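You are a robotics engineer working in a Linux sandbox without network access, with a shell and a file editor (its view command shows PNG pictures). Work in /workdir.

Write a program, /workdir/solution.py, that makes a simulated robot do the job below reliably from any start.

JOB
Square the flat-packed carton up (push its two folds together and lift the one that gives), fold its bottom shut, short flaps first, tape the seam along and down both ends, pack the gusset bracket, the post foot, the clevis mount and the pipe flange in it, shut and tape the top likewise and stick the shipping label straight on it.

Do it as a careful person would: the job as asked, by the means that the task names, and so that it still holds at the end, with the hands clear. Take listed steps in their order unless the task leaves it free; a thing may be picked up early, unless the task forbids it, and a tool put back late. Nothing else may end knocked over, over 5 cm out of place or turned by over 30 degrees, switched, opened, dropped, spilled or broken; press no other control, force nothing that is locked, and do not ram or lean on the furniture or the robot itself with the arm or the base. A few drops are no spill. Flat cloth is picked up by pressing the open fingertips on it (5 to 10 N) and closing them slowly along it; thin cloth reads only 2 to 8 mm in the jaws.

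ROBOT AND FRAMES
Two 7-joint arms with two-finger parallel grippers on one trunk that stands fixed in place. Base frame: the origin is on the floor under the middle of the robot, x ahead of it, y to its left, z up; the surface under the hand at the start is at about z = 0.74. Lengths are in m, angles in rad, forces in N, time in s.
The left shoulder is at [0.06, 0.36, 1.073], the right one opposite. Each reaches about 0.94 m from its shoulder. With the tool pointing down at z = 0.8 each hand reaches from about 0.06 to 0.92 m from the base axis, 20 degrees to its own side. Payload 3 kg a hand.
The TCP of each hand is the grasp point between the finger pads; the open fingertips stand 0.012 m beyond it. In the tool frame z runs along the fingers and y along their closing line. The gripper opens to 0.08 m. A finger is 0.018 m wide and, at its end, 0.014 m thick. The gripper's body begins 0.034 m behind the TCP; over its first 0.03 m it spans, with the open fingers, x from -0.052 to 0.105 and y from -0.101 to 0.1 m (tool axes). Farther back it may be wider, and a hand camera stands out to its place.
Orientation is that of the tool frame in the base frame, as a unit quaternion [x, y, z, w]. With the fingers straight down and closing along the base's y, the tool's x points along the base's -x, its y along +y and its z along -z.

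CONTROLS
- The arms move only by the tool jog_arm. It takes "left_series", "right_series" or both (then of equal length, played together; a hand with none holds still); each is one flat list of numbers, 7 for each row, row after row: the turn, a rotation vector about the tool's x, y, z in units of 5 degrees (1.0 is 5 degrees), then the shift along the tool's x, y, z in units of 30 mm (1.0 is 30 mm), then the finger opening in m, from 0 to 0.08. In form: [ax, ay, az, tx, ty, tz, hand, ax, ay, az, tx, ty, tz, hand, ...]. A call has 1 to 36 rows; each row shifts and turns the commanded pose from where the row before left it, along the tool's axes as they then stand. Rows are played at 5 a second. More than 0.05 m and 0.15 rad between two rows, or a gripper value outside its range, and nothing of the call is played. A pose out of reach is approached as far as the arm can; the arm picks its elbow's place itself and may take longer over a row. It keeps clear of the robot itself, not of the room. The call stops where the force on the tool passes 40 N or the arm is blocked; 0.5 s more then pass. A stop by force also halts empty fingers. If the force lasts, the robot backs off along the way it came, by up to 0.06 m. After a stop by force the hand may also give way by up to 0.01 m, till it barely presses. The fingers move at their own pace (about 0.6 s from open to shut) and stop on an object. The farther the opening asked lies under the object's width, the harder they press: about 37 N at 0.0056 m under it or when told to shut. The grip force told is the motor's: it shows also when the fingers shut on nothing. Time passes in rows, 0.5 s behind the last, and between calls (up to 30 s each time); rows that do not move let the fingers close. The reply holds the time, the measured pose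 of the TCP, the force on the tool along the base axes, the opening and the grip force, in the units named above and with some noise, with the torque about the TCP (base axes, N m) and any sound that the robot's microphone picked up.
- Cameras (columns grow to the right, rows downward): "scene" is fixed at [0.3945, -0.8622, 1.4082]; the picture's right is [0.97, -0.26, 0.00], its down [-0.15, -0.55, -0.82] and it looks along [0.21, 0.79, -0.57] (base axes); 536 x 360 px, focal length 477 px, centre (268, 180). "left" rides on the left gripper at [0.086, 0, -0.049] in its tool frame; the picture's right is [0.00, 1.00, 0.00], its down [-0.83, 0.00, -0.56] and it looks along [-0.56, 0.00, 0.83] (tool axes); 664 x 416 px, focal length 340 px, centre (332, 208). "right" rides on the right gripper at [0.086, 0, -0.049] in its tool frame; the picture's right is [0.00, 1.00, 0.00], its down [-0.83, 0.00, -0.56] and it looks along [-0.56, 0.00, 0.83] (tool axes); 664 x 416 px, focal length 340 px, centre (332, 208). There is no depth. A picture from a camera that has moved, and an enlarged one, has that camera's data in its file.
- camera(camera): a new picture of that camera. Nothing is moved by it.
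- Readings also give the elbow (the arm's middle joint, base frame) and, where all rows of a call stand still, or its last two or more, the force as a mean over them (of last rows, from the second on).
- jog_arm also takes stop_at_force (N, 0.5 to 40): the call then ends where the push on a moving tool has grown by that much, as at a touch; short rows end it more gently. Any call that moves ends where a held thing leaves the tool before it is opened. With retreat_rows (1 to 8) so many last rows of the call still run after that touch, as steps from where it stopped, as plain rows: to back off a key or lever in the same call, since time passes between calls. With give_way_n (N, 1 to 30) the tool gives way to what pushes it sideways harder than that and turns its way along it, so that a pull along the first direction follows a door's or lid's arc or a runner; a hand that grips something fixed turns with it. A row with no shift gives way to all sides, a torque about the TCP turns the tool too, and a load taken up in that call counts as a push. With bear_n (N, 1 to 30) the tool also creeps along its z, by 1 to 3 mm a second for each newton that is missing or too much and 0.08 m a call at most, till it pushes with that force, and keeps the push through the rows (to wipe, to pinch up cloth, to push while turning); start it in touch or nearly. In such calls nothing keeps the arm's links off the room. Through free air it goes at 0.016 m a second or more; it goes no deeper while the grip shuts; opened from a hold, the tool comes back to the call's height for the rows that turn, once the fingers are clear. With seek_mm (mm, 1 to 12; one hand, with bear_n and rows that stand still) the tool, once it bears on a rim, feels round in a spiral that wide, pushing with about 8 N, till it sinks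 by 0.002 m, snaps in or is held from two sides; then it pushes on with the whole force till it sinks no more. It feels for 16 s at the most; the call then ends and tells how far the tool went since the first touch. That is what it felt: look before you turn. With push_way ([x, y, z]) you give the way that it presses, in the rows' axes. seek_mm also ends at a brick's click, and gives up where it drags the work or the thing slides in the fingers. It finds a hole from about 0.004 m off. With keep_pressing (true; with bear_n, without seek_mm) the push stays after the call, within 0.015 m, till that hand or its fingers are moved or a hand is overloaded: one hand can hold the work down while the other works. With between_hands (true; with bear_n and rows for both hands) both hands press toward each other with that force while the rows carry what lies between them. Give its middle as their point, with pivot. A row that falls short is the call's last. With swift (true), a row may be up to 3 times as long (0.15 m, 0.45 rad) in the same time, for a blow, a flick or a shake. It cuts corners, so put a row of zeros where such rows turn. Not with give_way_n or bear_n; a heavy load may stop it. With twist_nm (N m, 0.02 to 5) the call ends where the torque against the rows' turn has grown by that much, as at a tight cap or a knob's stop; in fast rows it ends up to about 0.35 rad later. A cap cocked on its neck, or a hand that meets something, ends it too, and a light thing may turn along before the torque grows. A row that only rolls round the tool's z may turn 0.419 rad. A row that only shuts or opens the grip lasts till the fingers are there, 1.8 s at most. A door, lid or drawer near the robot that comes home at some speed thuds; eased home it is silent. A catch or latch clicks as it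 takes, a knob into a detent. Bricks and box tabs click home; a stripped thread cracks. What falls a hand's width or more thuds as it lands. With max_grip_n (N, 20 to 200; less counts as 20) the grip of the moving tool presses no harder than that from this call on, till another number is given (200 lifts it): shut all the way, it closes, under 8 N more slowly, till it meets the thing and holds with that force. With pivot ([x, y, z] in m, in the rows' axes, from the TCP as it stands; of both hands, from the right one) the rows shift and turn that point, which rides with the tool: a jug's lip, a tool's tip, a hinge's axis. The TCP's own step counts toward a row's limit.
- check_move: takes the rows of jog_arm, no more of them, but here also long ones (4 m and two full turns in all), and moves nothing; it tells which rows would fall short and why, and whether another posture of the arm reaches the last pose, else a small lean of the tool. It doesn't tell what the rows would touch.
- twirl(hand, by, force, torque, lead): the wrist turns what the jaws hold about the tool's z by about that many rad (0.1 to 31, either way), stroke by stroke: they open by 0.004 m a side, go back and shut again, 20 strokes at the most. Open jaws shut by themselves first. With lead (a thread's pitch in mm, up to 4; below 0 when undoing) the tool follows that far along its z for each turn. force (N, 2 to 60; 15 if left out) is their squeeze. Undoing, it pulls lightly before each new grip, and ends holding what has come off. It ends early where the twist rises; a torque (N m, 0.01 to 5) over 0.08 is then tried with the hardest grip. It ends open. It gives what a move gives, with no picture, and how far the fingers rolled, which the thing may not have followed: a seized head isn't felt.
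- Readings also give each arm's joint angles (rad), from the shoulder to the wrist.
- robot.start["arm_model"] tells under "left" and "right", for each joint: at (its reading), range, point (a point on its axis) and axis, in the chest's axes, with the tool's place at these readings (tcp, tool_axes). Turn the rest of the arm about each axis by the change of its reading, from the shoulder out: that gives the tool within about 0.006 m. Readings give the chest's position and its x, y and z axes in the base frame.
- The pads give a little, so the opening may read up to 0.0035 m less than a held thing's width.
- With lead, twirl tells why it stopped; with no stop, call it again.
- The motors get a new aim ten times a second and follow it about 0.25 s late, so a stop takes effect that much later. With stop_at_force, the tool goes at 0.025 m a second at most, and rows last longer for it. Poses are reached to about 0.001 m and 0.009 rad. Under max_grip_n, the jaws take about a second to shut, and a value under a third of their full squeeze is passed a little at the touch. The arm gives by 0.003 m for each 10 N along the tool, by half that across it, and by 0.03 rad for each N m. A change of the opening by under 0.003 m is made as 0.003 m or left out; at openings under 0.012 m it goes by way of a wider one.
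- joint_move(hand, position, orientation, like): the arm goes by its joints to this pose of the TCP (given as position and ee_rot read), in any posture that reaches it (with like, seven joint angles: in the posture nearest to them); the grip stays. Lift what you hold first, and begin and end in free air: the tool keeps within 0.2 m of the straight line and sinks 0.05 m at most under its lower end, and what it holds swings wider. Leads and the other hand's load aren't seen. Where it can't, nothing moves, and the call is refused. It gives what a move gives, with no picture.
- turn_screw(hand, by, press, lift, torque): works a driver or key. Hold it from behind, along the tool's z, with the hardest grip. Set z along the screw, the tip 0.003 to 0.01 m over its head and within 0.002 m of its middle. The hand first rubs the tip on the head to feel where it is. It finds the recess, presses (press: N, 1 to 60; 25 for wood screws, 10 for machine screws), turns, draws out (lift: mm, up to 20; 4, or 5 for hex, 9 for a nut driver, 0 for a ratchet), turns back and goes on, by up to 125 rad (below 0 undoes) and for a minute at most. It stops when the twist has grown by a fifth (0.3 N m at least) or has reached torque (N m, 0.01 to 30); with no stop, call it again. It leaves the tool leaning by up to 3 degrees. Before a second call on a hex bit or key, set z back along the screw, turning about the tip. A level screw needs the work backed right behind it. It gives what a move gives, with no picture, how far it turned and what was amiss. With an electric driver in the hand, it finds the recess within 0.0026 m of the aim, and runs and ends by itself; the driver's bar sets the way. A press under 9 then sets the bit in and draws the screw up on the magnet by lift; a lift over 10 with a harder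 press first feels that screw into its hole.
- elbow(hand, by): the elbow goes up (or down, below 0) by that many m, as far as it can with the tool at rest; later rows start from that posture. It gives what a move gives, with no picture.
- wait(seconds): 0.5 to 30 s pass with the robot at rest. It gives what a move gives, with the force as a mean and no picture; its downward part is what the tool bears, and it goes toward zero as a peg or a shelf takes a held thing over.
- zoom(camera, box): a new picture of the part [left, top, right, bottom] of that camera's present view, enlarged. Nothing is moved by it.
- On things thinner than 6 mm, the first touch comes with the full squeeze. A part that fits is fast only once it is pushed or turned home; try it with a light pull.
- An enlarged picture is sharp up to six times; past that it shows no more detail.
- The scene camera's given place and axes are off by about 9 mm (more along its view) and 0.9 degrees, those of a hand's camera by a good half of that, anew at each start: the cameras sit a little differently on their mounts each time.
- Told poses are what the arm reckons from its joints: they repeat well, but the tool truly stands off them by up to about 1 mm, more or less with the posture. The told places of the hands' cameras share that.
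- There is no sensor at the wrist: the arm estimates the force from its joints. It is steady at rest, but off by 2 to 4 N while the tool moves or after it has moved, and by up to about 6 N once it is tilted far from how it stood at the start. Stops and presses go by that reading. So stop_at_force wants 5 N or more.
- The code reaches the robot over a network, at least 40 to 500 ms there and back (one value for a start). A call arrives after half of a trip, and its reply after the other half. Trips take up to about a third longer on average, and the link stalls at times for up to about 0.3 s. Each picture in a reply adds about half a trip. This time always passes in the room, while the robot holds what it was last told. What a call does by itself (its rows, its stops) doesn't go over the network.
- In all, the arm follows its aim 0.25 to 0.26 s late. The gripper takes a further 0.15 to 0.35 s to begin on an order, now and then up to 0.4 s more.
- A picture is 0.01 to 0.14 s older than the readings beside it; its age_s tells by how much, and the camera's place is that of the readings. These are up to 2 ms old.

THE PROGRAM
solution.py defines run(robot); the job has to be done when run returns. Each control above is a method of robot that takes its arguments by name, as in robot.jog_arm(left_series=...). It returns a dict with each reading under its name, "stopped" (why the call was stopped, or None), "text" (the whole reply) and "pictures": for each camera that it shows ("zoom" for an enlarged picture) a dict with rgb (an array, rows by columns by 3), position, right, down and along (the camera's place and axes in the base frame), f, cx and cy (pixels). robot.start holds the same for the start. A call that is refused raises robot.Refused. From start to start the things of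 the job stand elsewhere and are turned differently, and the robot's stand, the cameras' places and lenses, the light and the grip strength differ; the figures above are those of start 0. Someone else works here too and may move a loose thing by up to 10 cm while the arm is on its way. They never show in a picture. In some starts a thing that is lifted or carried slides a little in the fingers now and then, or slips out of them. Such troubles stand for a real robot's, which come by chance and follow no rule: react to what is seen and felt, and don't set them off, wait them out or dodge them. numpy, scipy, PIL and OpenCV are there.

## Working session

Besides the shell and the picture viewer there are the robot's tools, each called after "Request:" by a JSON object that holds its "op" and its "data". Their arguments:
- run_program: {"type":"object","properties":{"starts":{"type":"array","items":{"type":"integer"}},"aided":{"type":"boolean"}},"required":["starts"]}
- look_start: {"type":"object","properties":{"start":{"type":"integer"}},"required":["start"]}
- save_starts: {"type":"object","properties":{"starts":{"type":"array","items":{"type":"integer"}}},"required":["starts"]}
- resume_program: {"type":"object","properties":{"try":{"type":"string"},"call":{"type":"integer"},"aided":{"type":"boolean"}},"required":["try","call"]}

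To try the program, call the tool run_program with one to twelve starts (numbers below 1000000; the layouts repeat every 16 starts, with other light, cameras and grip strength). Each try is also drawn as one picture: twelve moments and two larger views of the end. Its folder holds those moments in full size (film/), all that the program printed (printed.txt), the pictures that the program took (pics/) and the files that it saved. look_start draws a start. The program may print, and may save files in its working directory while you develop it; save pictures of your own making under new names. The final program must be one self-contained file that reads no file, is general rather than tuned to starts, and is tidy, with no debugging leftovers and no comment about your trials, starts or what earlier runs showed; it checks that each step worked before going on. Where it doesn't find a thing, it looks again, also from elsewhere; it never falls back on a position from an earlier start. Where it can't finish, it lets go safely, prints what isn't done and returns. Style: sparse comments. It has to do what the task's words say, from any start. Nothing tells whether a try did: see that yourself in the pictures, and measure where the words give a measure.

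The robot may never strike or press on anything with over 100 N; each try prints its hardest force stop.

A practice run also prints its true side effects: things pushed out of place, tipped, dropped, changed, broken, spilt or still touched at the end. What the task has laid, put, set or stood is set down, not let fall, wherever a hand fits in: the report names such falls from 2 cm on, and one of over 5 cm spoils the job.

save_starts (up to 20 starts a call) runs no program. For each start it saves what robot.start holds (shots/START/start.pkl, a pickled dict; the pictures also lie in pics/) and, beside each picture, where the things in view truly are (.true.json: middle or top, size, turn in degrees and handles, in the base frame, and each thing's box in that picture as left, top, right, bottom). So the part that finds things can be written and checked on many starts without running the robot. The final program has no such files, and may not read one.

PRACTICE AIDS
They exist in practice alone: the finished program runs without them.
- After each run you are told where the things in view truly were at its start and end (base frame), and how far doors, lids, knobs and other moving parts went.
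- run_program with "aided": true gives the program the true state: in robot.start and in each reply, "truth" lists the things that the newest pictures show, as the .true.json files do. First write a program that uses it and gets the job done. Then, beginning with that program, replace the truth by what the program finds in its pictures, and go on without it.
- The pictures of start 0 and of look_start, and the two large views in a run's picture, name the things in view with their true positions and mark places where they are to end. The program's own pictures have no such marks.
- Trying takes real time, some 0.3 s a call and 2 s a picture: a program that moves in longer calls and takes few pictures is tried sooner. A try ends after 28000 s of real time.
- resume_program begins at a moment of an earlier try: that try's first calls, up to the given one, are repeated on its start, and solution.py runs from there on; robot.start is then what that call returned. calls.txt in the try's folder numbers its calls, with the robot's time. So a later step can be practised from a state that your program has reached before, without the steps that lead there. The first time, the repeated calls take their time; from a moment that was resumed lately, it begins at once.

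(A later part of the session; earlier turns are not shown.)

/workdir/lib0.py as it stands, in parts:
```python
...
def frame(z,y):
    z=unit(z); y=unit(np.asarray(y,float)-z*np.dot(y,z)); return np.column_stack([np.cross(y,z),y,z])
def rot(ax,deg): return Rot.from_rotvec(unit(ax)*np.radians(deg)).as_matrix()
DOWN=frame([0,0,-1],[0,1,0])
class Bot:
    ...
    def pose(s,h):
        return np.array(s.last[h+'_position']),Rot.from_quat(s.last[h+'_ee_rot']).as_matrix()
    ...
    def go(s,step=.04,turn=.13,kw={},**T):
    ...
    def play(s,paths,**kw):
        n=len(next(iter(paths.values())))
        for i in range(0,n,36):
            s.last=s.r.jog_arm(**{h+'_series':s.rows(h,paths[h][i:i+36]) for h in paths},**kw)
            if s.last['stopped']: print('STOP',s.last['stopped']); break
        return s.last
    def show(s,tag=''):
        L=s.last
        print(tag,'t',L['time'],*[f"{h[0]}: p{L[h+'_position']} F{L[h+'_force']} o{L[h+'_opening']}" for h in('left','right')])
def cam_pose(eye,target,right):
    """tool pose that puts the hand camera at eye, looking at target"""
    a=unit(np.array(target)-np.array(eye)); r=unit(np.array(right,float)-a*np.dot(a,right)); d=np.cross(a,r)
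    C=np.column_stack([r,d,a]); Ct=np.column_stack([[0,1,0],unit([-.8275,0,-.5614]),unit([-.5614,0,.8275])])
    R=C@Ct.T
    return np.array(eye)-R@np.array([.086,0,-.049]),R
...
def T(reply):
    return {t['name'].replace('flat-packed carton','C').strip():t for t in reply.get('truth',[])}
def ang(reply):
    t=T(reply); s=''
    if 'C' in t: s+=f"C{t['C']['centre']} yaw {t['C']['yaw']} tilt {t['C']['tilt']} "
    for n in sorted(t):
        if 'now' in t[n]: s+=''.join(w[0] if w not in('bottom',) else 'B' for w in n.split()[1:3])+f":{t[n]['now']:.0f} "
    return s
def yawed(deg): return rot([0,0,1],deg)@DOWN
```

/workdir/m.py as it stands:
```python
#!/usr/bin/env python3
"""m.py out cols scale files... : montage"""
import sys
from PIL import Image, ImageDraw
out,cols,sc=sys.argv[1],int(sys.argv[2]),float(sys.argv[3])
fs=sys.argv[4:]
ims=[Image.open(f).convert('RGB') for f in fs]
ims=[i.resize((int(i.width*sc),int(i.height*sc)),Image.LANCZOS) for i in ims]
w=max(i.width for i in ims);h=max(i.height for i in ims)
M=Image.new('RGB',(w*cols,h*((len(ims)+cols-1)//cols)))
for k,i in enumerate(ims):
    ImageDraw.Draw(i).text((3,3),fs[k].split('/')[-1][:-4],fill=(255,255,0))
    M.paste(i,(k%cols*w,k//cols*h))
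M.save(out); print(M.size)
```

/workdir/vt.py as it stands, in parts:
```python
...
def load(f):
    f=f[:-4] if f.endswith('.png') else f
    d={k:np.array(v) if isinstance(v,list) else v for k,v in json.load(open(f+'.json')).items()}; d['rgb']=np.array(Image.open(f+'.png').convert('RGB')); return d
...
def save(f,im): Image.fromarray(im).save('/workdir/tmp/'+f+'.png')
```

View /workdir/tmp/a.png

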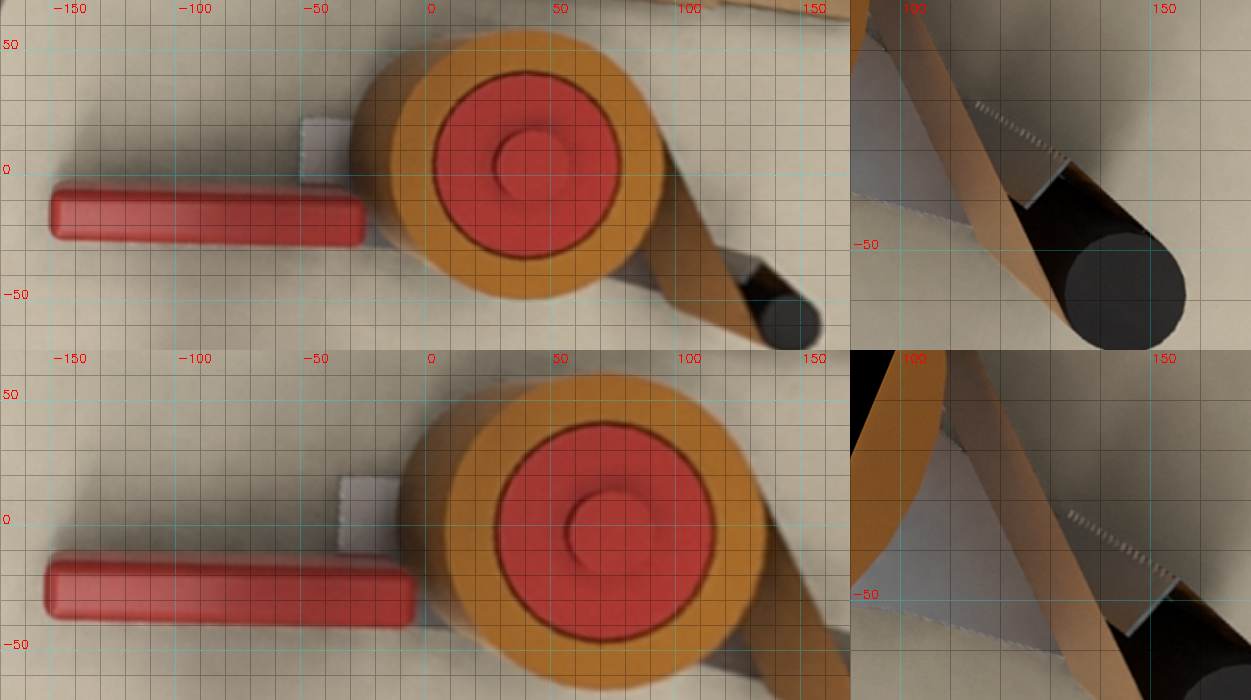

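```bash
cd /workdir; python3 - <<'E'
import pickle
for s in (10,13,14): print(s,pickle.load(open(f'shots/{s}/start.pkl','rb'))['right_position'])
E
cat > tmp/e1.py <<'E'
def use(az,phi):
    z=np.array([np.cos(np.radians(az)),np.sin(np.radians(az)),0]); up=np.array([0,0,1.]); t=np.cross(up,z)
    x=np.cos(np.radians(phi))*up+np.sin(np.radians(phi))*t
    return frame(z,np.cross(z,x))
ROL=np.array([-.22,-.038,0])
def gun(P,phi,az=90):
    R=use(az,phi); return np.array(P)-R@ROL,R
def gpath(b,pts,step=.01,dphi=4):
    out=[]
    for (a,f),(c,g) in zip(pts,pts[1:]):
        a=np.array(a);c=np.array(c); n=int(max(np.linalg.norm(c-a)/step,abs(g-f)/dphi))+1
        out+=[(*gun(a+(c-a)*k/n,f+(g-f)*k/n),b.grip['right']) for k in range(1,n+1)]
    return {'right':out}
def rolpos(b):
    p,R=b.pose('right'); return p+R@ROL
def tape(robot,b):
    G=rot([0,0,1],5); g=np.array([.664,-.573,.769])+G@[-.075,-.017,0]
    b.go(right=(g+[0,0,.15],G@DOWN,.05),left=([.6,.2,1.05],yawed(-90)))
    b.go(right=(g,G@DOWN),step=.02); b.go(right=(g,G@DOWN,0.)); print(b.last['right_opening'],b.last['right_finger_force']); b.show()
    b.go(right=(g+[0,0,.25],G@DOWN),step=.02); b.show()
    P=np.array([.70,-.27,.80])
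    p,R=cam_pose([.64,-.02,.93],[.64,-.27,.80],[1,0,0])
    b.go(right=gun(P+[0,0,.04],15),left=(p,R),turn=.1); b.show(); print(b.last['right_joint angles'])
    def look():
        r=robot.camera(camera='left'); print(T(r).get('red tape gun'),[t for n,t in T(r).items() if 'tape' in n and 'gun' not in n],T(r)['C']['centre'],rolpos(b).round(4)); return r
    look()
    b.play(gpath(b,[(P+[0,0,.04],15),(P-[0,0,.05],15)],.005),stop_at_force=6); b.show(); print(b.last['right_moment'])
    P=rolpos(b); look()
    for k in range(3):
        b.play(gpath(b,[(P,15),(P-[.03,0,.001],15)],.005)); b.show(); P=P-[.03,0,.001]
    look()
    b.play(gpath(b,[(P,15),(P+[-.02,0,.02],15)],.005)); b.show(); P=P+[-.02,0,.02]; look()
    b.play(gpath(b,[(P,15),(P,-25)],.005)); b.show(); look()
    b.play(gpath(b,[(P,-25),(P,-50)],.005)); b.show(); look()
    b.play(gpath(b,[(P,-50),(P+[-.02,0,0],-50)],.005)); b.show(); look(); P=P+[-.02,0,0]
    b.play(gpath(b,[(P,-50),(P+[-.03,0,.03],-50)],.005)); b.show(); look()
    robot.camera(camera='scene')
def probe(robot,b):
    b.go(left=([.45,.35,1.05],DOWN),right=([.52,-.22,.95],DOWN,0))
    X=np.array([.52,-.22,.87]); D=yawed(90)
    for name,R in [('down',D),('-x50',rot([1,0,0],-50)@D),('+x40',rot([1,0,0],40)@D),('y40',rot([0,1,0],40)@D),('y-40',rot([0,1,0],-40)@D),('diag+x',rot([1,1,0],40)@D),('diag-x',rot([1,1,0],-40)@D)]:
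        b.go(right=(X,R)); b.go(right=(X-[0,0,.03],R))
        b.go(right=(X-[0,0,.115],R),step=.005,kw=dict(stop_at_force=6)); 
        L=b.last; print(name,'up in tool',(R.T@[0,0,1]).round(2),L['right_position'],L['right_force'],L['right_moment'])
        b.go(right=(X,R))
def bend(robot,b):
    RL=yawed(-90); RR=rot([1,0,0],15)@yawed(-90)
    x=.64; zt=.7545; dy=.032
    b.go(left=([x,-.052+dy,.95],RL,.05),right=([x,-.447+dy,.95],RR,.05))
    b.go(left=([x,-.052+dy,.78],RL),right=([x,-.447+dy,.78],RR))
    b.go(left=([x,-.055+dy,zt],RL),right=([x,-.447+dy,zt+.002],RR),step=.008)
    robot.camera(camera='scene')
    b.go(right=([x,-.427+dy,zt+.002],RR),step=.003,kw=dict(stop_at_force=8)); b.show(); print(ang(b.last))
    p0,_=b.pose('right')
    arc=lambda k:p0+np.array([0,.15*(1-np.cos(np.radians(k)))+.002,.15*np.sin(np.radians(k))])
    b.play({'right':[(arc(k),RR,.05) for k in np.linspace(2,45,20)]}); b.show(); print(ang(robot.camera(camera='scene')))
    for k in range(2):
        print(ang(robot.wait(seconds=10)))
    b.play({'right':[(arc(k)+[0,-.01,0],RR,.05) for k in np.linspace(45,0,15)]}); b.show(); print(ang(b.last))
    for k in range(2):
        print(ang(robot.wait(seconds=5)))
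def run(robot):
    b=Bot(robot); c=T(robot.start)['C']['centre']
    if c[0]<.6: probe(robot,b)
    elif c[1]<-.16: tape(robot,b)
    else: bend(robot,b)
E
cat lib0.py tmp/e1.py > solution.py
```

```text
10 [0.6051, -0.3392, 1.0342]
13 [0.5455, -0.2179, 1.0292]
14 [0.5371, -0.2369, 1.0599]
```

Request:
{"op": "run_program", "data": {"starts": [10,13,14], "aided": true}}

```text
start 10: the program crashed; ended at 16 s after 6 calls; force stops 0; side effects: ship gun is still touched; picture: runs/007_start10/film.png
truly, at the start (base frame, m): flat-packed carton middle [0.64, -0.175, 0.742], turned -90.0 degrees; gusset bracket middle [0.517, 0.029, 0.759], turned -105.0 degrees; flat-packed carton inside top [0.595, -0.175, 0.818], turned -90.0 degrees; post foot middle [0.511, 0.21, 0.759], turned -106.0 degrees; clevis mount middle [0.642, 0.018, 0.759], turned -134.0 degrees; pipe flange middle [0.655, 0.166, 0.758], turned 30.0 degrees; shipping label middle [0.75, 0.06, 0.815], turned -90.0 degrees; flat-packed carton back wall middle [0.64, -0.325, 0.751], turned to 178.0 degrees (shut 90.0, open 0.0); flat-packed carton back bottom flap middle [0.551, -0.325, 0.751], turned to 0.0 degrees (shut 90.0, open 0.0); flat-packed carton back top flap middle [0.729, -0.325, 0.751], turned to 0.0 degrees (shut 90.0, open 0.0); flat-packed carton front bottom flap middle [0.551, -0.175, 0.742], turned to 0.0 degrees (shut 90.0, open 0.0); flat-packed carton left wall middle [0.64, -0.145, 0.748], turned to 2.0 degrees (shut 90.0, open 0.0); flat-packed carton left bottom flap middle [0.555, -0.145, 0.748], turned to 0.0 degrees (shut 90.0, open 0.0); small crate middle [0.71, 0.33, 0.777], turned 1.0 degrees; flat-packed carton front top flap middle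 [0.729, -0.175, 0.742], turned to 0.0 degrees (shut 90.0, open 0.0); red tape gun middle [0.664, -0.573, 0.769], turned 5.0 degrees
truly, at the end (base frame, m): gusset bracket middle [0.517, 0.029, 0.759], turned -105.0 degrees; flat-packed carton inside top [0.595, -0.175, 0.818], turned -90.0 degrees; red tape gun middle [0.718, -0.269, 0.999], turned 3.0 degrees; flat-packed carton left wall middle [0.64, -0.145, 0.748], turned to 2.0 degrees (shut 90.0, open 0.0); flat-packed carton left bottom flap middle [0.555, -0.145, 0.748], turned to 0.0 degrees (shut 90.0, open 0.0); flat-packed carton left top flap middle [0.725, -0.145, 0.748], turned to 0.0 degrees (shut 90.0, open 0.0); flat-packed carton front bottom flap middle [0.551, -0.175, 0.742], turned to 0.0 degrees (shut 90.0, open 0.0); flat-packed carton front top flap middle [0.729, -0.175, 0.742], turned to 0.0 degrees (shut 90.0, open 0.0); flat-packed carton back wall middle [0.64, -0.325, 0.751], turned to 178.0 degrees (shut 90.0, open 0.0); label feeder middle [0.776, 0.06, 0.777], turned -90.0 degrees; flat-packed carton back bottom flap middle [0.551, -0.325, 0.751], turned to 0.0 degrees (shut 90.0, open 0.0); flat-packed carton back top flap middle [0.729, -0.325, 0.751], turned to 0.0 degrees (shut 90.0, open 0.0); leaflet middle [0.989, -0.28, 0.873], turned -90.0 degrees
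truly, parts that move: flat-packed carton back wall turns from 90 (shut) to 0 (open) degrees: 178 at the start, 178 to 178 on the way, 178 at the end; flat-packed carton back bottom flap turns from 90 (shut) to 0 (open) degrees: 0 at the start, 0 to 0 on the way, 0 at the end; flat-packed carton back top flap turns from 90 (shut) to 0 (open) degrees: 0 at the start, 0 to 0 on the way, 0 at the end; flat-packed carton front bottom flap turns from 90 (shut) to 0 (open) degrees: 0 at the start, 0 to 0 on the way, 0 at the end; flat-packed carton left wall turns from 90 (shut) to 0 (open) degrees: 2 at the start, 2 to 2 on the way, 2 at the end; flat-packed carton left bottom flap turns from 90 (shut) to 0 (open) degrees: 0 at the start, 0 to 0 on the way, 0 at the end; flat-packed carton front top flap turns from 90 (shut) to 0 (open) degrees: 0 at the start, 0 to 0 on the way, 0 at the end; flat-packed carton left top flap turns from 90 (shut) to 0 (open) degrees: 0 at the start, 0 to 0 on the way, 0 at the end
0.0219 36.1
 t 7.2 l: p[0.6001, 0.2, 1.0499] F[0.1, -1.4, -1.3] o0.08 r: p[0.5911, -0.5967, 0.7693] F[-1.5, -1.5, 3.0] o0.0219
 t 10.5 l: p[0.6004, 0.1997, 1.0498] F[0.3, -1.4, -1.2] o0.08 r: p[0.5915, -0.5965, 1.0181] F[-0.7, -0.3, -4.9] o0.0219
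 t 15.2 l: p[0.6382, -0.1197, 0.93] F[1.0, -0.4, -0.7] o0.08 r: p[0.6809, -0.2697, 1.066] F[-2.4, -7.1, -3.6] o0.0219
[-0.281, 0.497, 0.087, 1.791, 1.414, 1.703, 0.571]
Traceback (most recent call last):
  File "solution.py", line 128, in run
    elif c[1]<-.16: tape(robot,b)
                    ~~~~^^^^^^^^^
  File "solution.py", line 89, in tape
    look()
    ~~~~^^
  File "solution.py", line 88, in look
    r=robot.camera(camera='left'); print(T(r).get('red tape gun'),[t for n,t in T(r).items() if 'tape' in n and 'gun' not in n],T(r)['C']['centre'],rolpos(b).round(4)); return r
                                                                                                                                ~~~~^^^^^
KeyError: 'C'

start 13: the program ran to its end; ended at 52 s after 12 calls; force stops 0; side effects: ship gun is still touched; picture: runs/007_start13/film.png
truly, at the start (base frame, m): flat-packed carton middle [0.64, -0.143, 0.742], turned -92.0 degrees; gusset bracket middle [0.519, 0.063, 0.759], turned 74.0 degrees; flat-packed carton inside top [0.595, -0.141, 0.818], turned -92.0 degrees; post foot middle [0.494, 0.156, 0.759], turned -26.0 degrees; clevis mount middle [0.639, 0.051, 0.759], turned -105.0 degrees; pipe flange middle [0.604, 0.198, 0.758], turned -120.0 degrees; shipping label middle [0.755, 0.089, 0.815], turned -94.0 degrees; flat-packed carton back bottom flap middle [0.545, -0.289, 0.751], turned to 0.0 degrees (shut 90.0, open 0.0); flat-packed carton front bottom flap middle [0.551, -0.139, 0.742], turned to 0.0 degrees (shut 90.0, open 0.0); flat-packed carton back wall middle [0.633, -0.292, 0.751], turned to 178.0 degrees (shut 90.0, open 0.0); flat-packed carton left bottom flap middle [0.556, -0.109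, 0.748], turned to 0.0 degrees (shut 90.0, open 0.0); flat-packed carton right bottom flap middle [0.547, -0.319, 0.744], turned to -0.0 degrees (shut 90.0, open 0.0); flat-packed carton left wall middle [0.641, -0.112, 0.748], turned to 2.0 degrees (shut 90.0, open 0.0); flat-packed carton right wall middle [0.632, -0.323, 0.744], turned to 2.0 degrees (shut 90.0, open 0.0); flat-packed carton back top flap middle [0.722, -0.296, 0.751], turned to 0.0 degrees (shut 90.0, open 0.0); flat-packed carton front top flap middle [0.728, -0.146, 0.742], turned to 0.0 degrees (shut 90.0, open 0.0)
truly, at the end (base frame, m): flat-packed carton middle [0.638, -0.137, 0.742], turned -92.0 degrees; gusset bracket middle [0.519, 0.063, 0.759], turned 74.0 degrees; post foot middle [0.494, 0.156, 0.759], turned -26.0 degrees; clevis mount middle [0.639, 0.051, 0.759], turned -105.0 degrees; pipe flange middle [0.604, 0.198, 0.758], turned -120.0 degrees; shipping label middle [0.755, 0.089, 0.815], turned -94.0 degrees; flat-packed carton left wall middle [0.639, -0.107, 0.748], turned to 2.0 degrees (shut 90.0, open 0.0); red tape gun middle [0.662, -0.509, 0.769], turned 2.0 degrees; flat-packed carton left bottom flap middle [0.555, -0.104, 0.748], turned to 0.0 degrees (shut 90.0, open 0.0); flat-packed carton left top flap middle [0.724, -0.11, 0.748], turned to 0.0 degrees (shut 90.0, open 0.0); flat-packed carton back wall middle [0.634, -0.287, 0.751], turned to 178.0 degrees (shut 90.0, open 0.0); flat-packed carton front bottom flap middle [0.55, -0.134, 0.742], turned to 0.0 degrees (shut 90.0, open 0.0); flat-packed carton back top flap middle [0.722, -0.29, 0.751], turned to 0.0 degrees (shut 90.0, open 0.0); flat-packed carton front top flap middle [0.727, -0.14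, 0.742], turned to 0.0 degrees (shut 90.0, open 0.0); flat-packed carton back bottom flap middle [0.545, -0.284, 0.751], turned to 0.0 degrees (shut 90.0, open 0.0); label feeder middle [0.781, 0.087, 0.777], turned -94.0 degrees
truly, parts that move: flat-packed carton back bottom flap turns from 90 (shut) to 0 (open) degrees: 0 at the start, 0 to 0 on the way, 0 at the end; flat-packed carton front bottom flap turns from 90 (shut) to 0 (open) degrees: 0 at the start, 0 to 0 on the way, 0 at the end; flat-packed carton back wall turns from 90 (shut) to 0 (open) degrees: 178 at the start, 178 to 178 on the way, 178 at the end; flat-packed carton left bottom flap turns from 90 (shut) to 0 (open) degrees: 0 at the start, 0 to 0 on the way, 0 at the end; flat-packed carton right bottom flap turns from 90 (shut) to 0 (open) degrees: -0 at the start, -0 to -0 on the way, -0 at the end; flat-packed carton left wall turns from 90 (shut) to 0 (open) degrees: 2 at the start, 2 to 2 on the way, 2 at the end; flat-packed carton right wall turns from 90 (shut) to 0 (open) degrees: 2 at the start, 2 to 2 on the way, 2 at the end; flat-packed carton back top flap turns from 90 (shut) to 0 (open) degrees: 0 at the start, 0 to 0 on the way, 0 at the end
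STOP stopped in row 7 (right hand): the force on the tool changed by as much as was asked; the commanded pose now lies on the row's line, as far along as the tool got
 t 9.5 l: p[0.6399, -0.0218, 0.755] F[1.3, 0.9, 0.0] o0.0502 r: p[0.6425, -0.4047, 0.7628] F[-1.6, 0.3, 3.5] o0.0502
C[0.638, -0.137, 0.742] yaw -92.0 tilt 0 bB:0 bt:0 bw:178 fB:0 ft:0 lB:0 lt:0 lw:2 
 t 14.3 l: p[0.6401, -0.0216, 0.7548] F[1.5, 1.4, -0.8] o0.0502 r: p[0.6425, -0.3603, 0.8672] F[1.4, -1.4, 0.5] o0.0502
C[0.638, -0.137, 0.742] yaw -92.0 tilt 0 bt:0 bw:178 fB:0 ft:0 lB:0 lt:0 lw:2 rt:-0 rw:2 
C[0.638, -0.137, 0.742] yaw -92.0 tilt 0 bt:0 bw:178 fB:0 ft:0 lB:0 lt:0 lw:2 rt:-0 rw:2 
C[0.638, -0.137, 0.742] yaw -92.0 tilt 0 bt:0 bw:178 fB:0 ft:0 lB:0 lt:0 lw:2 rt:-0 rw:2 
 t 40.1 l: p[0.64, -0.0216, 0.7549] F[1.7, 2.0, -0.2] o0.0502 r: p[0.6431, -0.4127, 0.7638] F[-0.8, 0.6, 2.4] o0.0502
C[0.638, -0.137, 0.742] yaw -92.0 tilt 0 bw:178 fB:0 lB:0 lt:0 lw:2 rB:-0 rt:-0 rw:2 
C[0.638, -0.137, 0.742] yaw -92.0 tilt 0 bw:178 fB:0 lB:0 lt:0 lw:2 rB:-0 rt:-0 rw:2 
C[0.638, -0.137, 0.742] yaw -92.0 tilt 0 bw:178 fB:0 lB:0 lt:0 lw:2 rB:-0 rt:-0 rw:2

start 14: the program ran to its end; ended at 65 s after 29 calls; force stops 0; side effects: none; picture: runs/007_start14/film.png
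truly, at the start (base frame, m): flat-packed carton middle [0.54, -0.125, 0.742], turned -90.0 degrees; gusset bracket middle [0.389, 0.055, 0.759], turned 108.0 degrees; flat-packed carton inside top [0.495, -0.125, 0.818], turned -90.0 degrees; post foot middle [0.435, 0.19, 0.759], turned -96.0 degrees; clevis mount middle [0.52, 0.044, 0.759], turned -106.0 degrees; pipe flange middle [0.547, 0.165, 0.758], turned 87.0 degrees; shipping label middle [0.65, 0.11, 0.815], turned -90.0 degrees; flat-packed carton back wall middle [0.54, -0.275, 0.751], turned to 178.0 degrees (shut 90.0, open 0.0); flat-packed carton right wall middle [0.54, -0.305, 0.744], turned to 2.0 degrees (shut 90.0, open 0.0); flat-packed carton back bottom flap middle [0.451, -0.275, 0.751], turned to 0.0 degrees (shut 90.0, open 0.0); flat-packed carton back top flap middle [0.629, -0.275, 0.751], turned to 0.0 degrees (shut 90.0, open 0.0); label feeder middle [0.676, 0.11, 0.777], turned -90.0 degrees; flat-packed carton right bottom flap middle [0.455, -0.305, 0.744], turned to -0.0 degrees (shut 90.0, open 0.0); flat-packed carton left wall middle [0.54, -0.095, 0.748], turned to 2.0 degrees (shut 90.0, open 0.0); flat-packed carton front bottom flap middle [0.451, -0.125, 0.742], turned to 0.0 degrees (shut 90.0, open 0.0); flat-packed carton front top flap middle [0.629, -0.125, 0.742], turned to 0.0 degrees (shut 90.0, open 0.0)
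truly, at the end (base frame, m): flat-packed carton middle [0.542, -0.124, 0.742], turned -90.0 degrees; gusset bracket middle [0.389, 0.055, 0.759], turned 108.0 degrees; post foot middle [0.435, 0.19, 0.759], turned -96.0 degrees; clevis mount middle [0.52, 0.044, 0.759], turned -106.0 degrees; pipe flange middle [0.547, 0.165, 0.758], turned 87.0 degrees; shipping label middle [0.65, 0.11, 0.815], turned -90.0 degrees; flat-packed carton back wall middle [0.541, -0.274, 0.751], turned to 178.0 degrees (shut 90.0, open 0.0); flat-packed carton back bottom flap middle [0.453, -0.274, 0.751], turned to 0.5 degrees (shut 90.0, open 0.0); flat-packed carton right bottom flap middle [0.456, -0.304, 0.744], turned to -0.1 degrees (shut 90.0, open 0.0); flat-packed carton back top flap middle [0.63, -0.275, 0.751], turned to 0.4 degrees (shut 90.0, open 0.0); flat-packed carton front bottom flap middle [0.453, -0.124, 0.742], turned to 0.1 degrees (shut 90.0, open 0.0); flat-packed carton left wall middle [0.542, -0.094, 0.748], turned to 2.0 degrees (shut 90.0, open 0.0); flat-packed carton left bottom flap middle [0.457, -0.094, 0.748], turned to 0.0 degrees (shut 90.0, open 0.0); flat-packed carton front top flap middle [0.631, -0.125, 0.742], turned to 0.1 degrees (shut 90.0, open 0.0); flat-packed carton left top flap middle [0.627, -0.094, 0.748], turned to 0.0 degrees (shut 90.0, open 0.0); red tape gun middle [0.564, -0.523, 0.769], turned 5.0 degrees
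truly, parts that move: flat-packed carton back wall turns from 90 (shut) to 0 (open) degrees: 178 at the start, 178 to 178 on the way, 178 at the end; flat-packed carton right wall turns from 90 (shut) to 0 (open) degrees: 2 at the start, 2 to 2 on the way, 2 at the end; flat-packed carton back bottom flap turns from 90 (shut) to 0 (open) degrees: 0 at the start, 0 to 0.6 on the way, 0.5 at the end; flat-packed carton back top flap turns from 90 (shut) to 0 (open) degrees: 0 at the start, 0 to 0.5 on the way, 0.4 at the end; flat-packed carton right bottom flap turns from 90 (shut) to 0 (open) degrees: -0 at the start, -0.1 to -0 on the way, -0.1 at the end; flat-packed carton left wall turns from 90 (shut) to 0 (open) degrees: 2 at the start, 2 to 2 on the way, 2 at the end; flat-packed carton front bottom flap turns from 90 (shut) to 0 (open) degrees: 0 at the start, 0 to 0.1 on the way, 0.1 at the end; flat-packed carton front top flap turns from 90 (shut) to 0 (open) degrees: 0 at the start, 0 to 0.1 on the way, 0.1 at the end
STOP stopped in row 17 (right hand): the force on the tool changed by as much as was asked; the commanded pose now lies on the row's line, as far along as the tool got
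down up in tool [ 0.  0. -1.] [0.5204, -0.22, 0.7655] [-0.4, -0.5, 2.2] [-0.04, 0.21, 0.2]
STOP stopped in row 16 (right hand): the force on the tool changed by as much as was asked; the commanded pose now lies on the row's line, as far along as the tool got
-x50 up in tool [ 0.77 -0.   -0.64] [0.5196, -0.2197, 0.7672] [1.7, -0.3, 2.5] [0.02, 0.44, -0.11]
STOP stopped in row 16 (right hand): the force on the tool changed by as much as was asked; the commanded pose now lies on the row's line, as far along as the tool got
+x40 up in tool [-0.64  0.   -0.77] [0.5205, -0.2211, 0.773] [-1.3, -0.1, -1.3] [-0.21, -0.06, 0.3]
STOP stopped in row 13 (right hand): the force on the tool changed by as much as was asked; the commanded pose now lies on the row's line, as far along as the tool got
y40 up in tool [ 0.    0.64 -0.77] [0.5202, -0.2201, 0.7856] [0.5, 2.3, 2.3] [-0.38, 0.11, 0.06]
STOP stopped in row 13 (right hand): the force on the tool changed by as much as was asked; the commanded pose now lies on the row's line, as far along as the tool got
y-40 up in tool [-0.   -0.64 -0.77] [0.5203, -0.2198, 0.7846] [-0.9, -1.4, 0.2] [0.12, 0.39, 0.18]
STOP stopped in row 16 (right hand): the force on the tool changed by as much as was asked; the commanded pose now lies on the row's line, as far along as the tool got
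diag+x up in tool [-0.45  0.45 -0.77] [0.5205, -0.219, 0.7746] [-0.3, 0.5, 2.5] [-0.37, 0.04, 0.08]
STOP stopped in row 15 (right hand): the force on the tool changed by as much as was asked; the commanded pose now lies on the row's line, as far along as the tool got
diag-x up in tool [ 0.45 -0.45 -0.77] [0.5206, -0.2197, 0.7734] [-0.7, -1.1, 1.1] [0.29, 0.27, 0.11]
```

```bash
cd /workdir; ls -l --time-style=full-iso runs/*/printed.txt | tail -3
```

```text
-rw-r--r-- 1 agent agent 1205 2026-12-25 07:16:41.959278664 +0000 runs/007_start10/printed.txt
-rw-r--r-- 1 agent agent 1134 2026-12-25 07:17:10.635660360 +0000 runs/007_start13/printed.txt
-rw-r--r-- 1 agent agent 1863 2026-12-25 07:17:23.123280632 +0000 runs/007_start14/printed.txt
```

```bash
cd /workdir; python3 - <<'E'
s=open('tmp/e1.py').read()
s=s.replace("print(T(r).get('red tape gun'),[t for n,t in T(r).items() if 'tape' in n and 'gun' not in n],T(r)['C']['centre'],rolpos(b).round(4))","print([(n,t.get('centre'),t.get('tilt')) for n,t in T(r).items() if 'tape' in n or n=='C'],rolpos(b).round(4),[l for l in b.last['text'].split(chr(10)) if ':' not in l or 'sound' in l])")
s=s.replace("b.go(right=gun(P+[0,0,.04],15),left=(p,R),turn=.1)","p,R=cam_pose([.66,0,.87],[.66,-.27,.80],[1,0,0]); b.go(right=gun(P+[0,0,.04],15),left=(p,R),turn=.1)")
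open('tmp/e1.py','w').write(s)
E
sed -i "s/print('STOP',s.last\['stopped'\])/print('STOP',s.last['stopped'][:70])/" lib0.py
cat lib0.py tmp/e1.py > solution.py
cat > last.sh <<'E'
#!/bin/bash
# last.sh pattern cols scale [n] : montage of the newest run's pictures
d=$(ls -d /workdir/runs/* | tail -1); [ -n "$RUN" ] && d=$(ls -d /workdir/runs/$RUN* | tail -1)
cd $d/pics; /workdir/m.py /workdir/tmp/a.png $2 $3 $(ls *.png | grep -E "$1" | grep -v ^000 | tail -${4:-40})
E
chmod +x last.sh
```

```text
(no output)
```

Request:
{"op": "run_program", "data": {"starts": [10], "aided": true}}

```text
start 10: the program ran to its end; ended at 39 s after 23 calls; force stops 1, the hardest at 46 N; side effects: ship gun is still touched; picture: runs/008_start10/film.png
truly, at the start (base frame, m): flat-packed carton middle [0.64, -0.175, 0.742], turned -90.0 degrees; gusset bracket middle [0.517, 0.029, 0.759], turned -105.0 degrees; flat-packed carton inside top [0.595, -0.175, 0.818], turned -90.0 degrees; post foot middle [0.511, 0.21, 0.759], turned -106.0 degrees; clevis mount middle [0.642, 0.018, 0.759], turned -134.0 degrees; pipe flange middle [0.655, 0.166, 0.758], turned 30.0 degrees; shipping label middle [0.75, 0.06, 0.815], turned -90.0 degrees; flat-packed carton back wall middle [0.64, -0.325, 0.751], turned to 178.0 degrees (shut 90.0, open 0.0); flat-packed carton back bottom flap middle [0.551, -0.325, 0.751], turned to 0.0 degrees (shut 90.0, open 0.0); flat-packed carton back top flap middle [0.729, -0.325, 0.751], turned to 0.0 degrees (shut 90.0, open 0.0); flat-packed carton front bottom flap middle [0.551, -0.175, 0.742], turned to 0.0 degrees (shut 90.0, open 0.0); flat-packed carton left wall middle [0.64, -0.145, 0.748], turned to 2.0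 degrees (shut 90.0, open 0.0); flat-packed carton left bottom flap middle [0.555, -0.145, 0.748], turned to 0.0 degrees (shut 90.0, open 0.0); small crate middle [0.71, 0.33, 0.777], turned 1.0 degrees; flat-packed carton front top flap middle [0.729, -0.175, 0.742], turned to 0.0 degrees (shut 90.0, open 0.0); red tape gun middle [0.664, -0.573, 0.769], turned 5.0 degrees
truly, at the end (base frame, m): flat-packed carton inside top [0.595, -0.175, 0.819], turned -90.0 degrees; post foot middle [0.511, 0.21, 0.759], turned -106.0 degrees; clevis mount middle [0.642, 0.018, 0.759], turned -134.0 degrees; pipe flange middle [0.655, 0.166, 0.758], turned 30.0 degrees; shipping label middle [0.75, 0.06, 0.815], turned -90.0 degrees; red tape gun middle [0.72, -0.271, 0.838], turned -180.0 degrees; flat-packed carton left wall middle [0.64, -0.145, 0.748], turned to 2.0 degrees (shut 90.0, open 0.0); flat-packed carton back top flap middle [0.728, -0.325, 0.75], turned to 0.5 degrees (shut 90.0, open 0.0); flat-packed carton left top flap middle [0.724, -0.145, 0.748], turned to 0.0 degrees (shut 90.0, open 0.0); flat-packed carton front top flap middle [0.728, -0.175, 0.742], turned to 0.2 degrees (shut 90.0, open 0.0); flat-packed carton left bottom flap middle [0.555, -0.145, 0.748], turned to 0.0 degrees (shut 90.0, open 0.0); flat-packed carton back wall middle [0.64, -0.325, 0.751], turned to 178.0 degrees (shut 90.0, open 0.0); label feeder middle [0.776, 0.06, 0.777], turned -90.0 degrees; leaflet middle [0.989, -0.28, 0.873], turned -90.0 degrees; flat-packed carton back bottom flap middle [0.551, -0.325, 0.751], turned to 0.0 degrees (shut 90.0, open 0.0); small crate middle [0.71, 0.33, 0.777], turned 1.0 degrees
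truly, parts that move: flat-packed carton back wall turns from 90 (shut) to 0 (open) degrees: 178 at the start, 178 to 178 on the way, 178 at the end; flat-packed carton back bottom flap turns from 90 (shut) to 0 (open) degrees: 0 at the start, 0 to 0 on the way, 0 at the end; flat-packed carton back top flap turns from 90 (shut) to 0 (open) degrees: 0 at the start, 0 to 0.5 on the way, 0.5 at the end; flat-packed carton front bottom flap turns from 90 (shut) to 0 (open) degrees: 0 at the start, 0 to 0.1 on the way, 0.1 at the end; flat-packed carton left wall turns from 90 (shut) to 0 (open) degrees: 2 at the start, 2 to 2 on the way, 2 at the end; flat-packed carton left bottom flap turns from 90 (shut) to 0 (open) degrees: 0 at the start, 0 to 0 on the way, 0 at the end; flat-packed carton front top flap turns from 90 (shut) to 0 (open) degrees: 0 at the start, 0 to 0.2 on the way, 0.2 at the end; flat-packed carton left top flap turns from 90 (shut) to 0 (open) degrees: 0 at the start, 0 to 0 on the way, 0 at the end
0.0219 35.9
 t 7.0 l: p[0.6, 0.2002, 1.0501] F[-0.4, -1.8, -1.0] o0.08 r: p[0.5911, -0.596, 0.7698] F[0.4, -3.8, 2.1] o0.0219
 t 10.3 l: p[0.6003, 0.1999, 1.05] F[-0.6, -2.0, -0.8] o0.08 r: p[0.5916, -0.597, 1.0185] F[0.2, -2.6, -2.8] o0.0219
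 t 15.0 l: p[0.6601, -0.0969, 0.8903] F[0.0, -0.5, -1.6] o0.08 r: p[0.679, -0.2704, 1.0668] F[-0.3, -6.6, -3.6] o0.0219
[-0.279, 0.492, 0.084, 1.796, 1.412, 1.709, 0.569]
[('red tape gun', [0.716, -0.269, 0.999], 91)] [ 0.7031 -0.2682  0.8449] []
STOP stopped in row 19 (right hand): the force on the tool changed by as mu
 t 20.0 l: p[0.6598, -0.0974, 0.8905] F[0.2, -0.7, -1.7] o0.08 r: p[0.6801, -0.2706, 0.9812] F[-4.0, -5.7, -0.9] o0.0219
[-0.38, 0.6, -0.42]
[('red tape gun', [0.716, -0.27, 0.914], 90)] [ 0.6986 -0.2713  0.7587] []
 t 22.4 l: p[0.6597, -0.0973, 0.8906] F[0.2, -0.6, -1.6] o0.08 r: p[0.6481, -0.2716, 0.9811] F[0.0, -6.3, 3.1] o0.0219
 t 24.6 l: p[0.6596, -0.0973, 0.8907] F[0.4, -0.4, -1.6] o0.08 r: p[0.6185, -0.2707, 0.9809] F[-0.9, -7.0, 9.2] o0.0219
 t 26.7 l: p[0.6596, -0.0972, 0.8907] F[0.4, -0.4, -1.6] o0.08 r: p[0.5883, -0.2711, 0.9808] F[-1.3, -6.0, 16.5] o0.0219
[('red tape gun', [0.625, -0.271, 0.914], 90)] [ 0.6112 -0.2718  0.7587] []
 t 29.1 l: p[0.6597, -0.0974, 0.8905] F[0.3, -0.6, -1.5] o0.08 r: p[0.5675, -0.2715, 0.9939] F[-2.3, -5.4, -2.3] o0.0219
[('red tape gun', [0.602, -0.271, 0.926], 90)] [ 0.5815 -0.2713  0.7711] []
 t 32.4 l: p[0.6598, -0.0974, 0.8906] F[0.4, 0.0, -1.5] o0.08 r: p[0.7165, -0.2708, 0.9585] F[-2.8, -4.7, -0.6] o0.0219
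[('red tape gun', [0.701, -0.271, 0.884], 90)] [ 0.591  -0.2703  0.7739] []
 t 34.8 l: p[0.6594, -0.097, 0.8911] F[0.0, 0.3, -1.4] o0.08 r: p[0.7831, -0.2718, 0.8965] F[1.2, -5.0, 15.6] o0.0219
[('red tape gun', [0.736, -0.271, 0.837], 90)] [ 0.5881 -0.2728  0.7879] []
 t 36.9 l: p[0.6592, -0.0969, 0.8911] F[0.1, 0.3, -1.5] o0.08 r: p[0.766, -0.2703, 0.898] F[6.9, -7.3, 36.2] o0.0219
[('red tape gun', [0.721, -0.27, 0.837], 90)] [ 0.5743 -0.2692  0.7837] []
STOP stopped in row 2 (right hand): the force on the tool passed its limit 
 t 38.2 l: p[0.6593, -0.0972, 0.891] F[-0.7, -0.3, -1.4] o0.08 r: p[0.7637, -0.2705, 0.8999] F[-3.1, -5.5, 0.2] o0.0219
[('red tape gun', [0.721, -0.271, 0.838], 90)] [ 0.5741 -0.2693  0.7821] []
```

```bash
cd /workdir; ./last.sh 'left|scene' 3 .8; cat runs/008*/printed.txt | head -8
```

```text
(1593, 996)
0.0219 35.9
 t 7.0 l: p[0.6, 0.2002, 1.0501] F[-0.4, -1.8, -1.0] o0.08 r: p[0.5911, -0.596, 0.7698] F[0.4, -3.8, 2.1] o0.0219
 t 10.3 l: p[0.6003, 0.1999, 1.05] F[-0.6, -2.0, -0.8] o0.08 r: p[0.5916, -0.597, 1.0185] F[0.2, -2.6, -2.8] o0.0219
 t 15.0 l: p[0.6601, -0.0969, 0.8903] F[0.0, -0.5, -1.6] o0.08 r: p[0.679, -0.2704, 1.0668] F[-0.3, -6.6, -3.6] o0.0219
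[-0.279, 0.492, 0.084, 1.796, 1.412, 1.709, 0.569]
[('red tape gun', [0.716, -0.269, 0.999], 91)] [ 0.7031 -0.2682  0.8449] []
STOP stopped in row 19 (right hand): the force on the tool changed by as mu
 t 20.0 l: p[0.6598, -0.0974, 0.8905] F[0.2, -0.7, -1.7] o0.08 r: p[0.6801, -0.2706, 0.9812] F[-4.0, -5.7, -0.9] o0.0219
```

View /workdir/tmp/a.png

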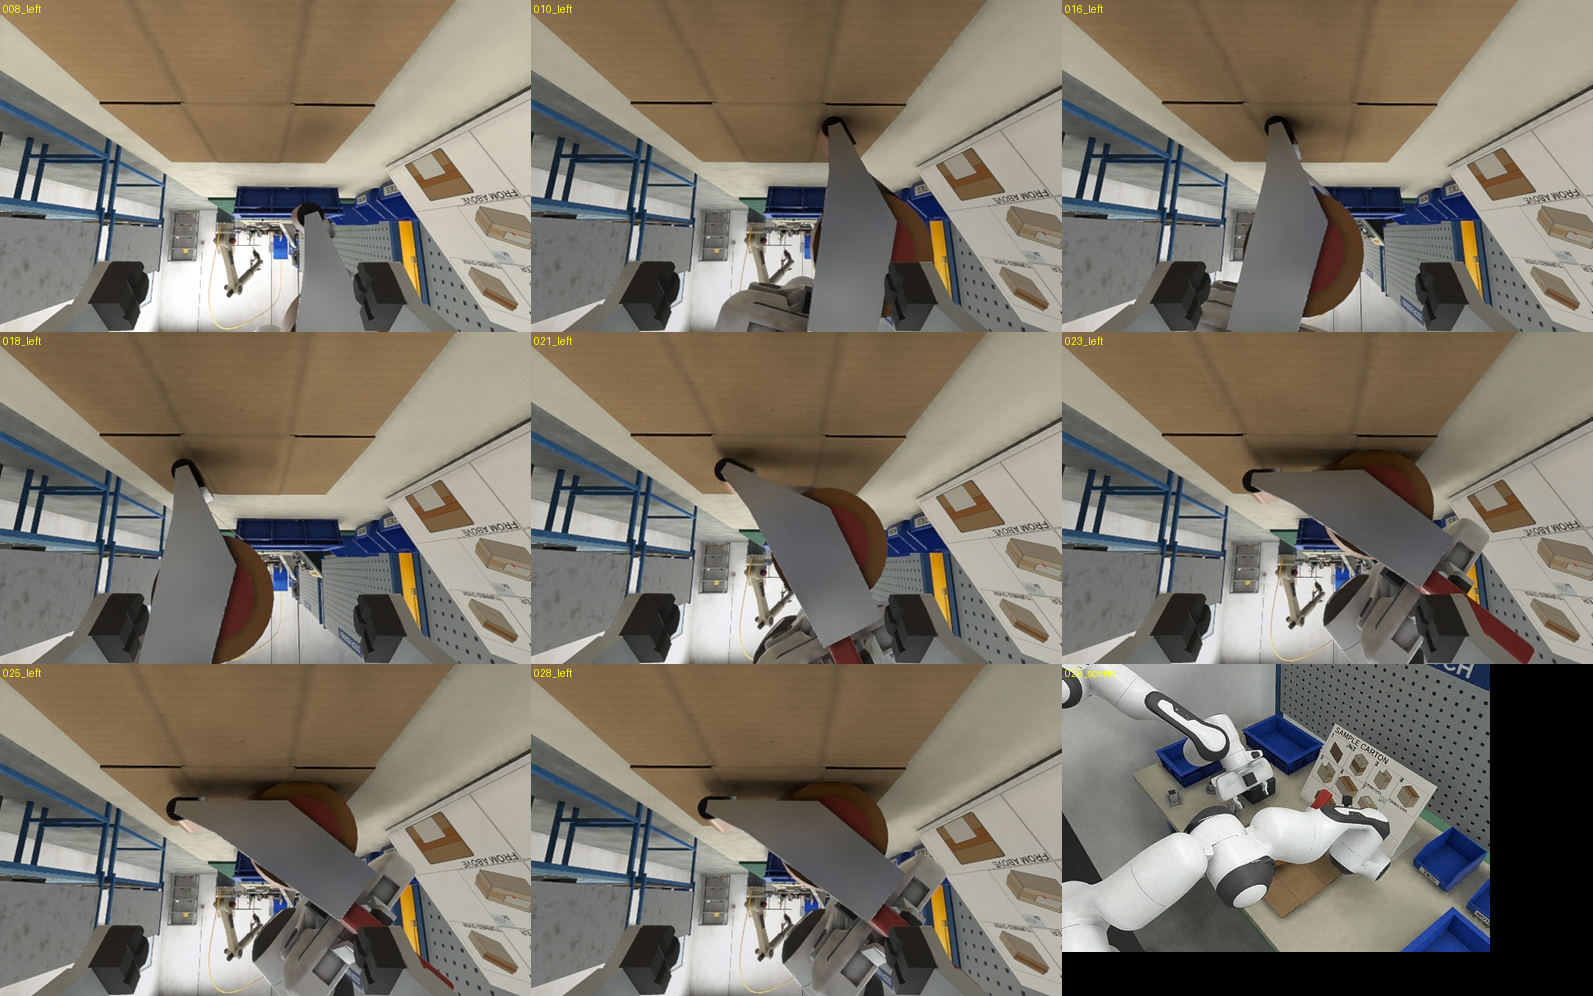

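```bash
cd /workdir; python3 - <<'E'
from PIL import Image
import numpy as np
ims=[Image.open(f'runs/008_start10/pics/{n}_left.png').crop((180,100,480,300)).rotate(180).resize((750,500),Image.LANCZOS) for n in('010','018')]
Image.fromarray(np.hstack([np.array(i) for i in ims])).save('tmp/a.png')
E
```

```text
(no output)
```

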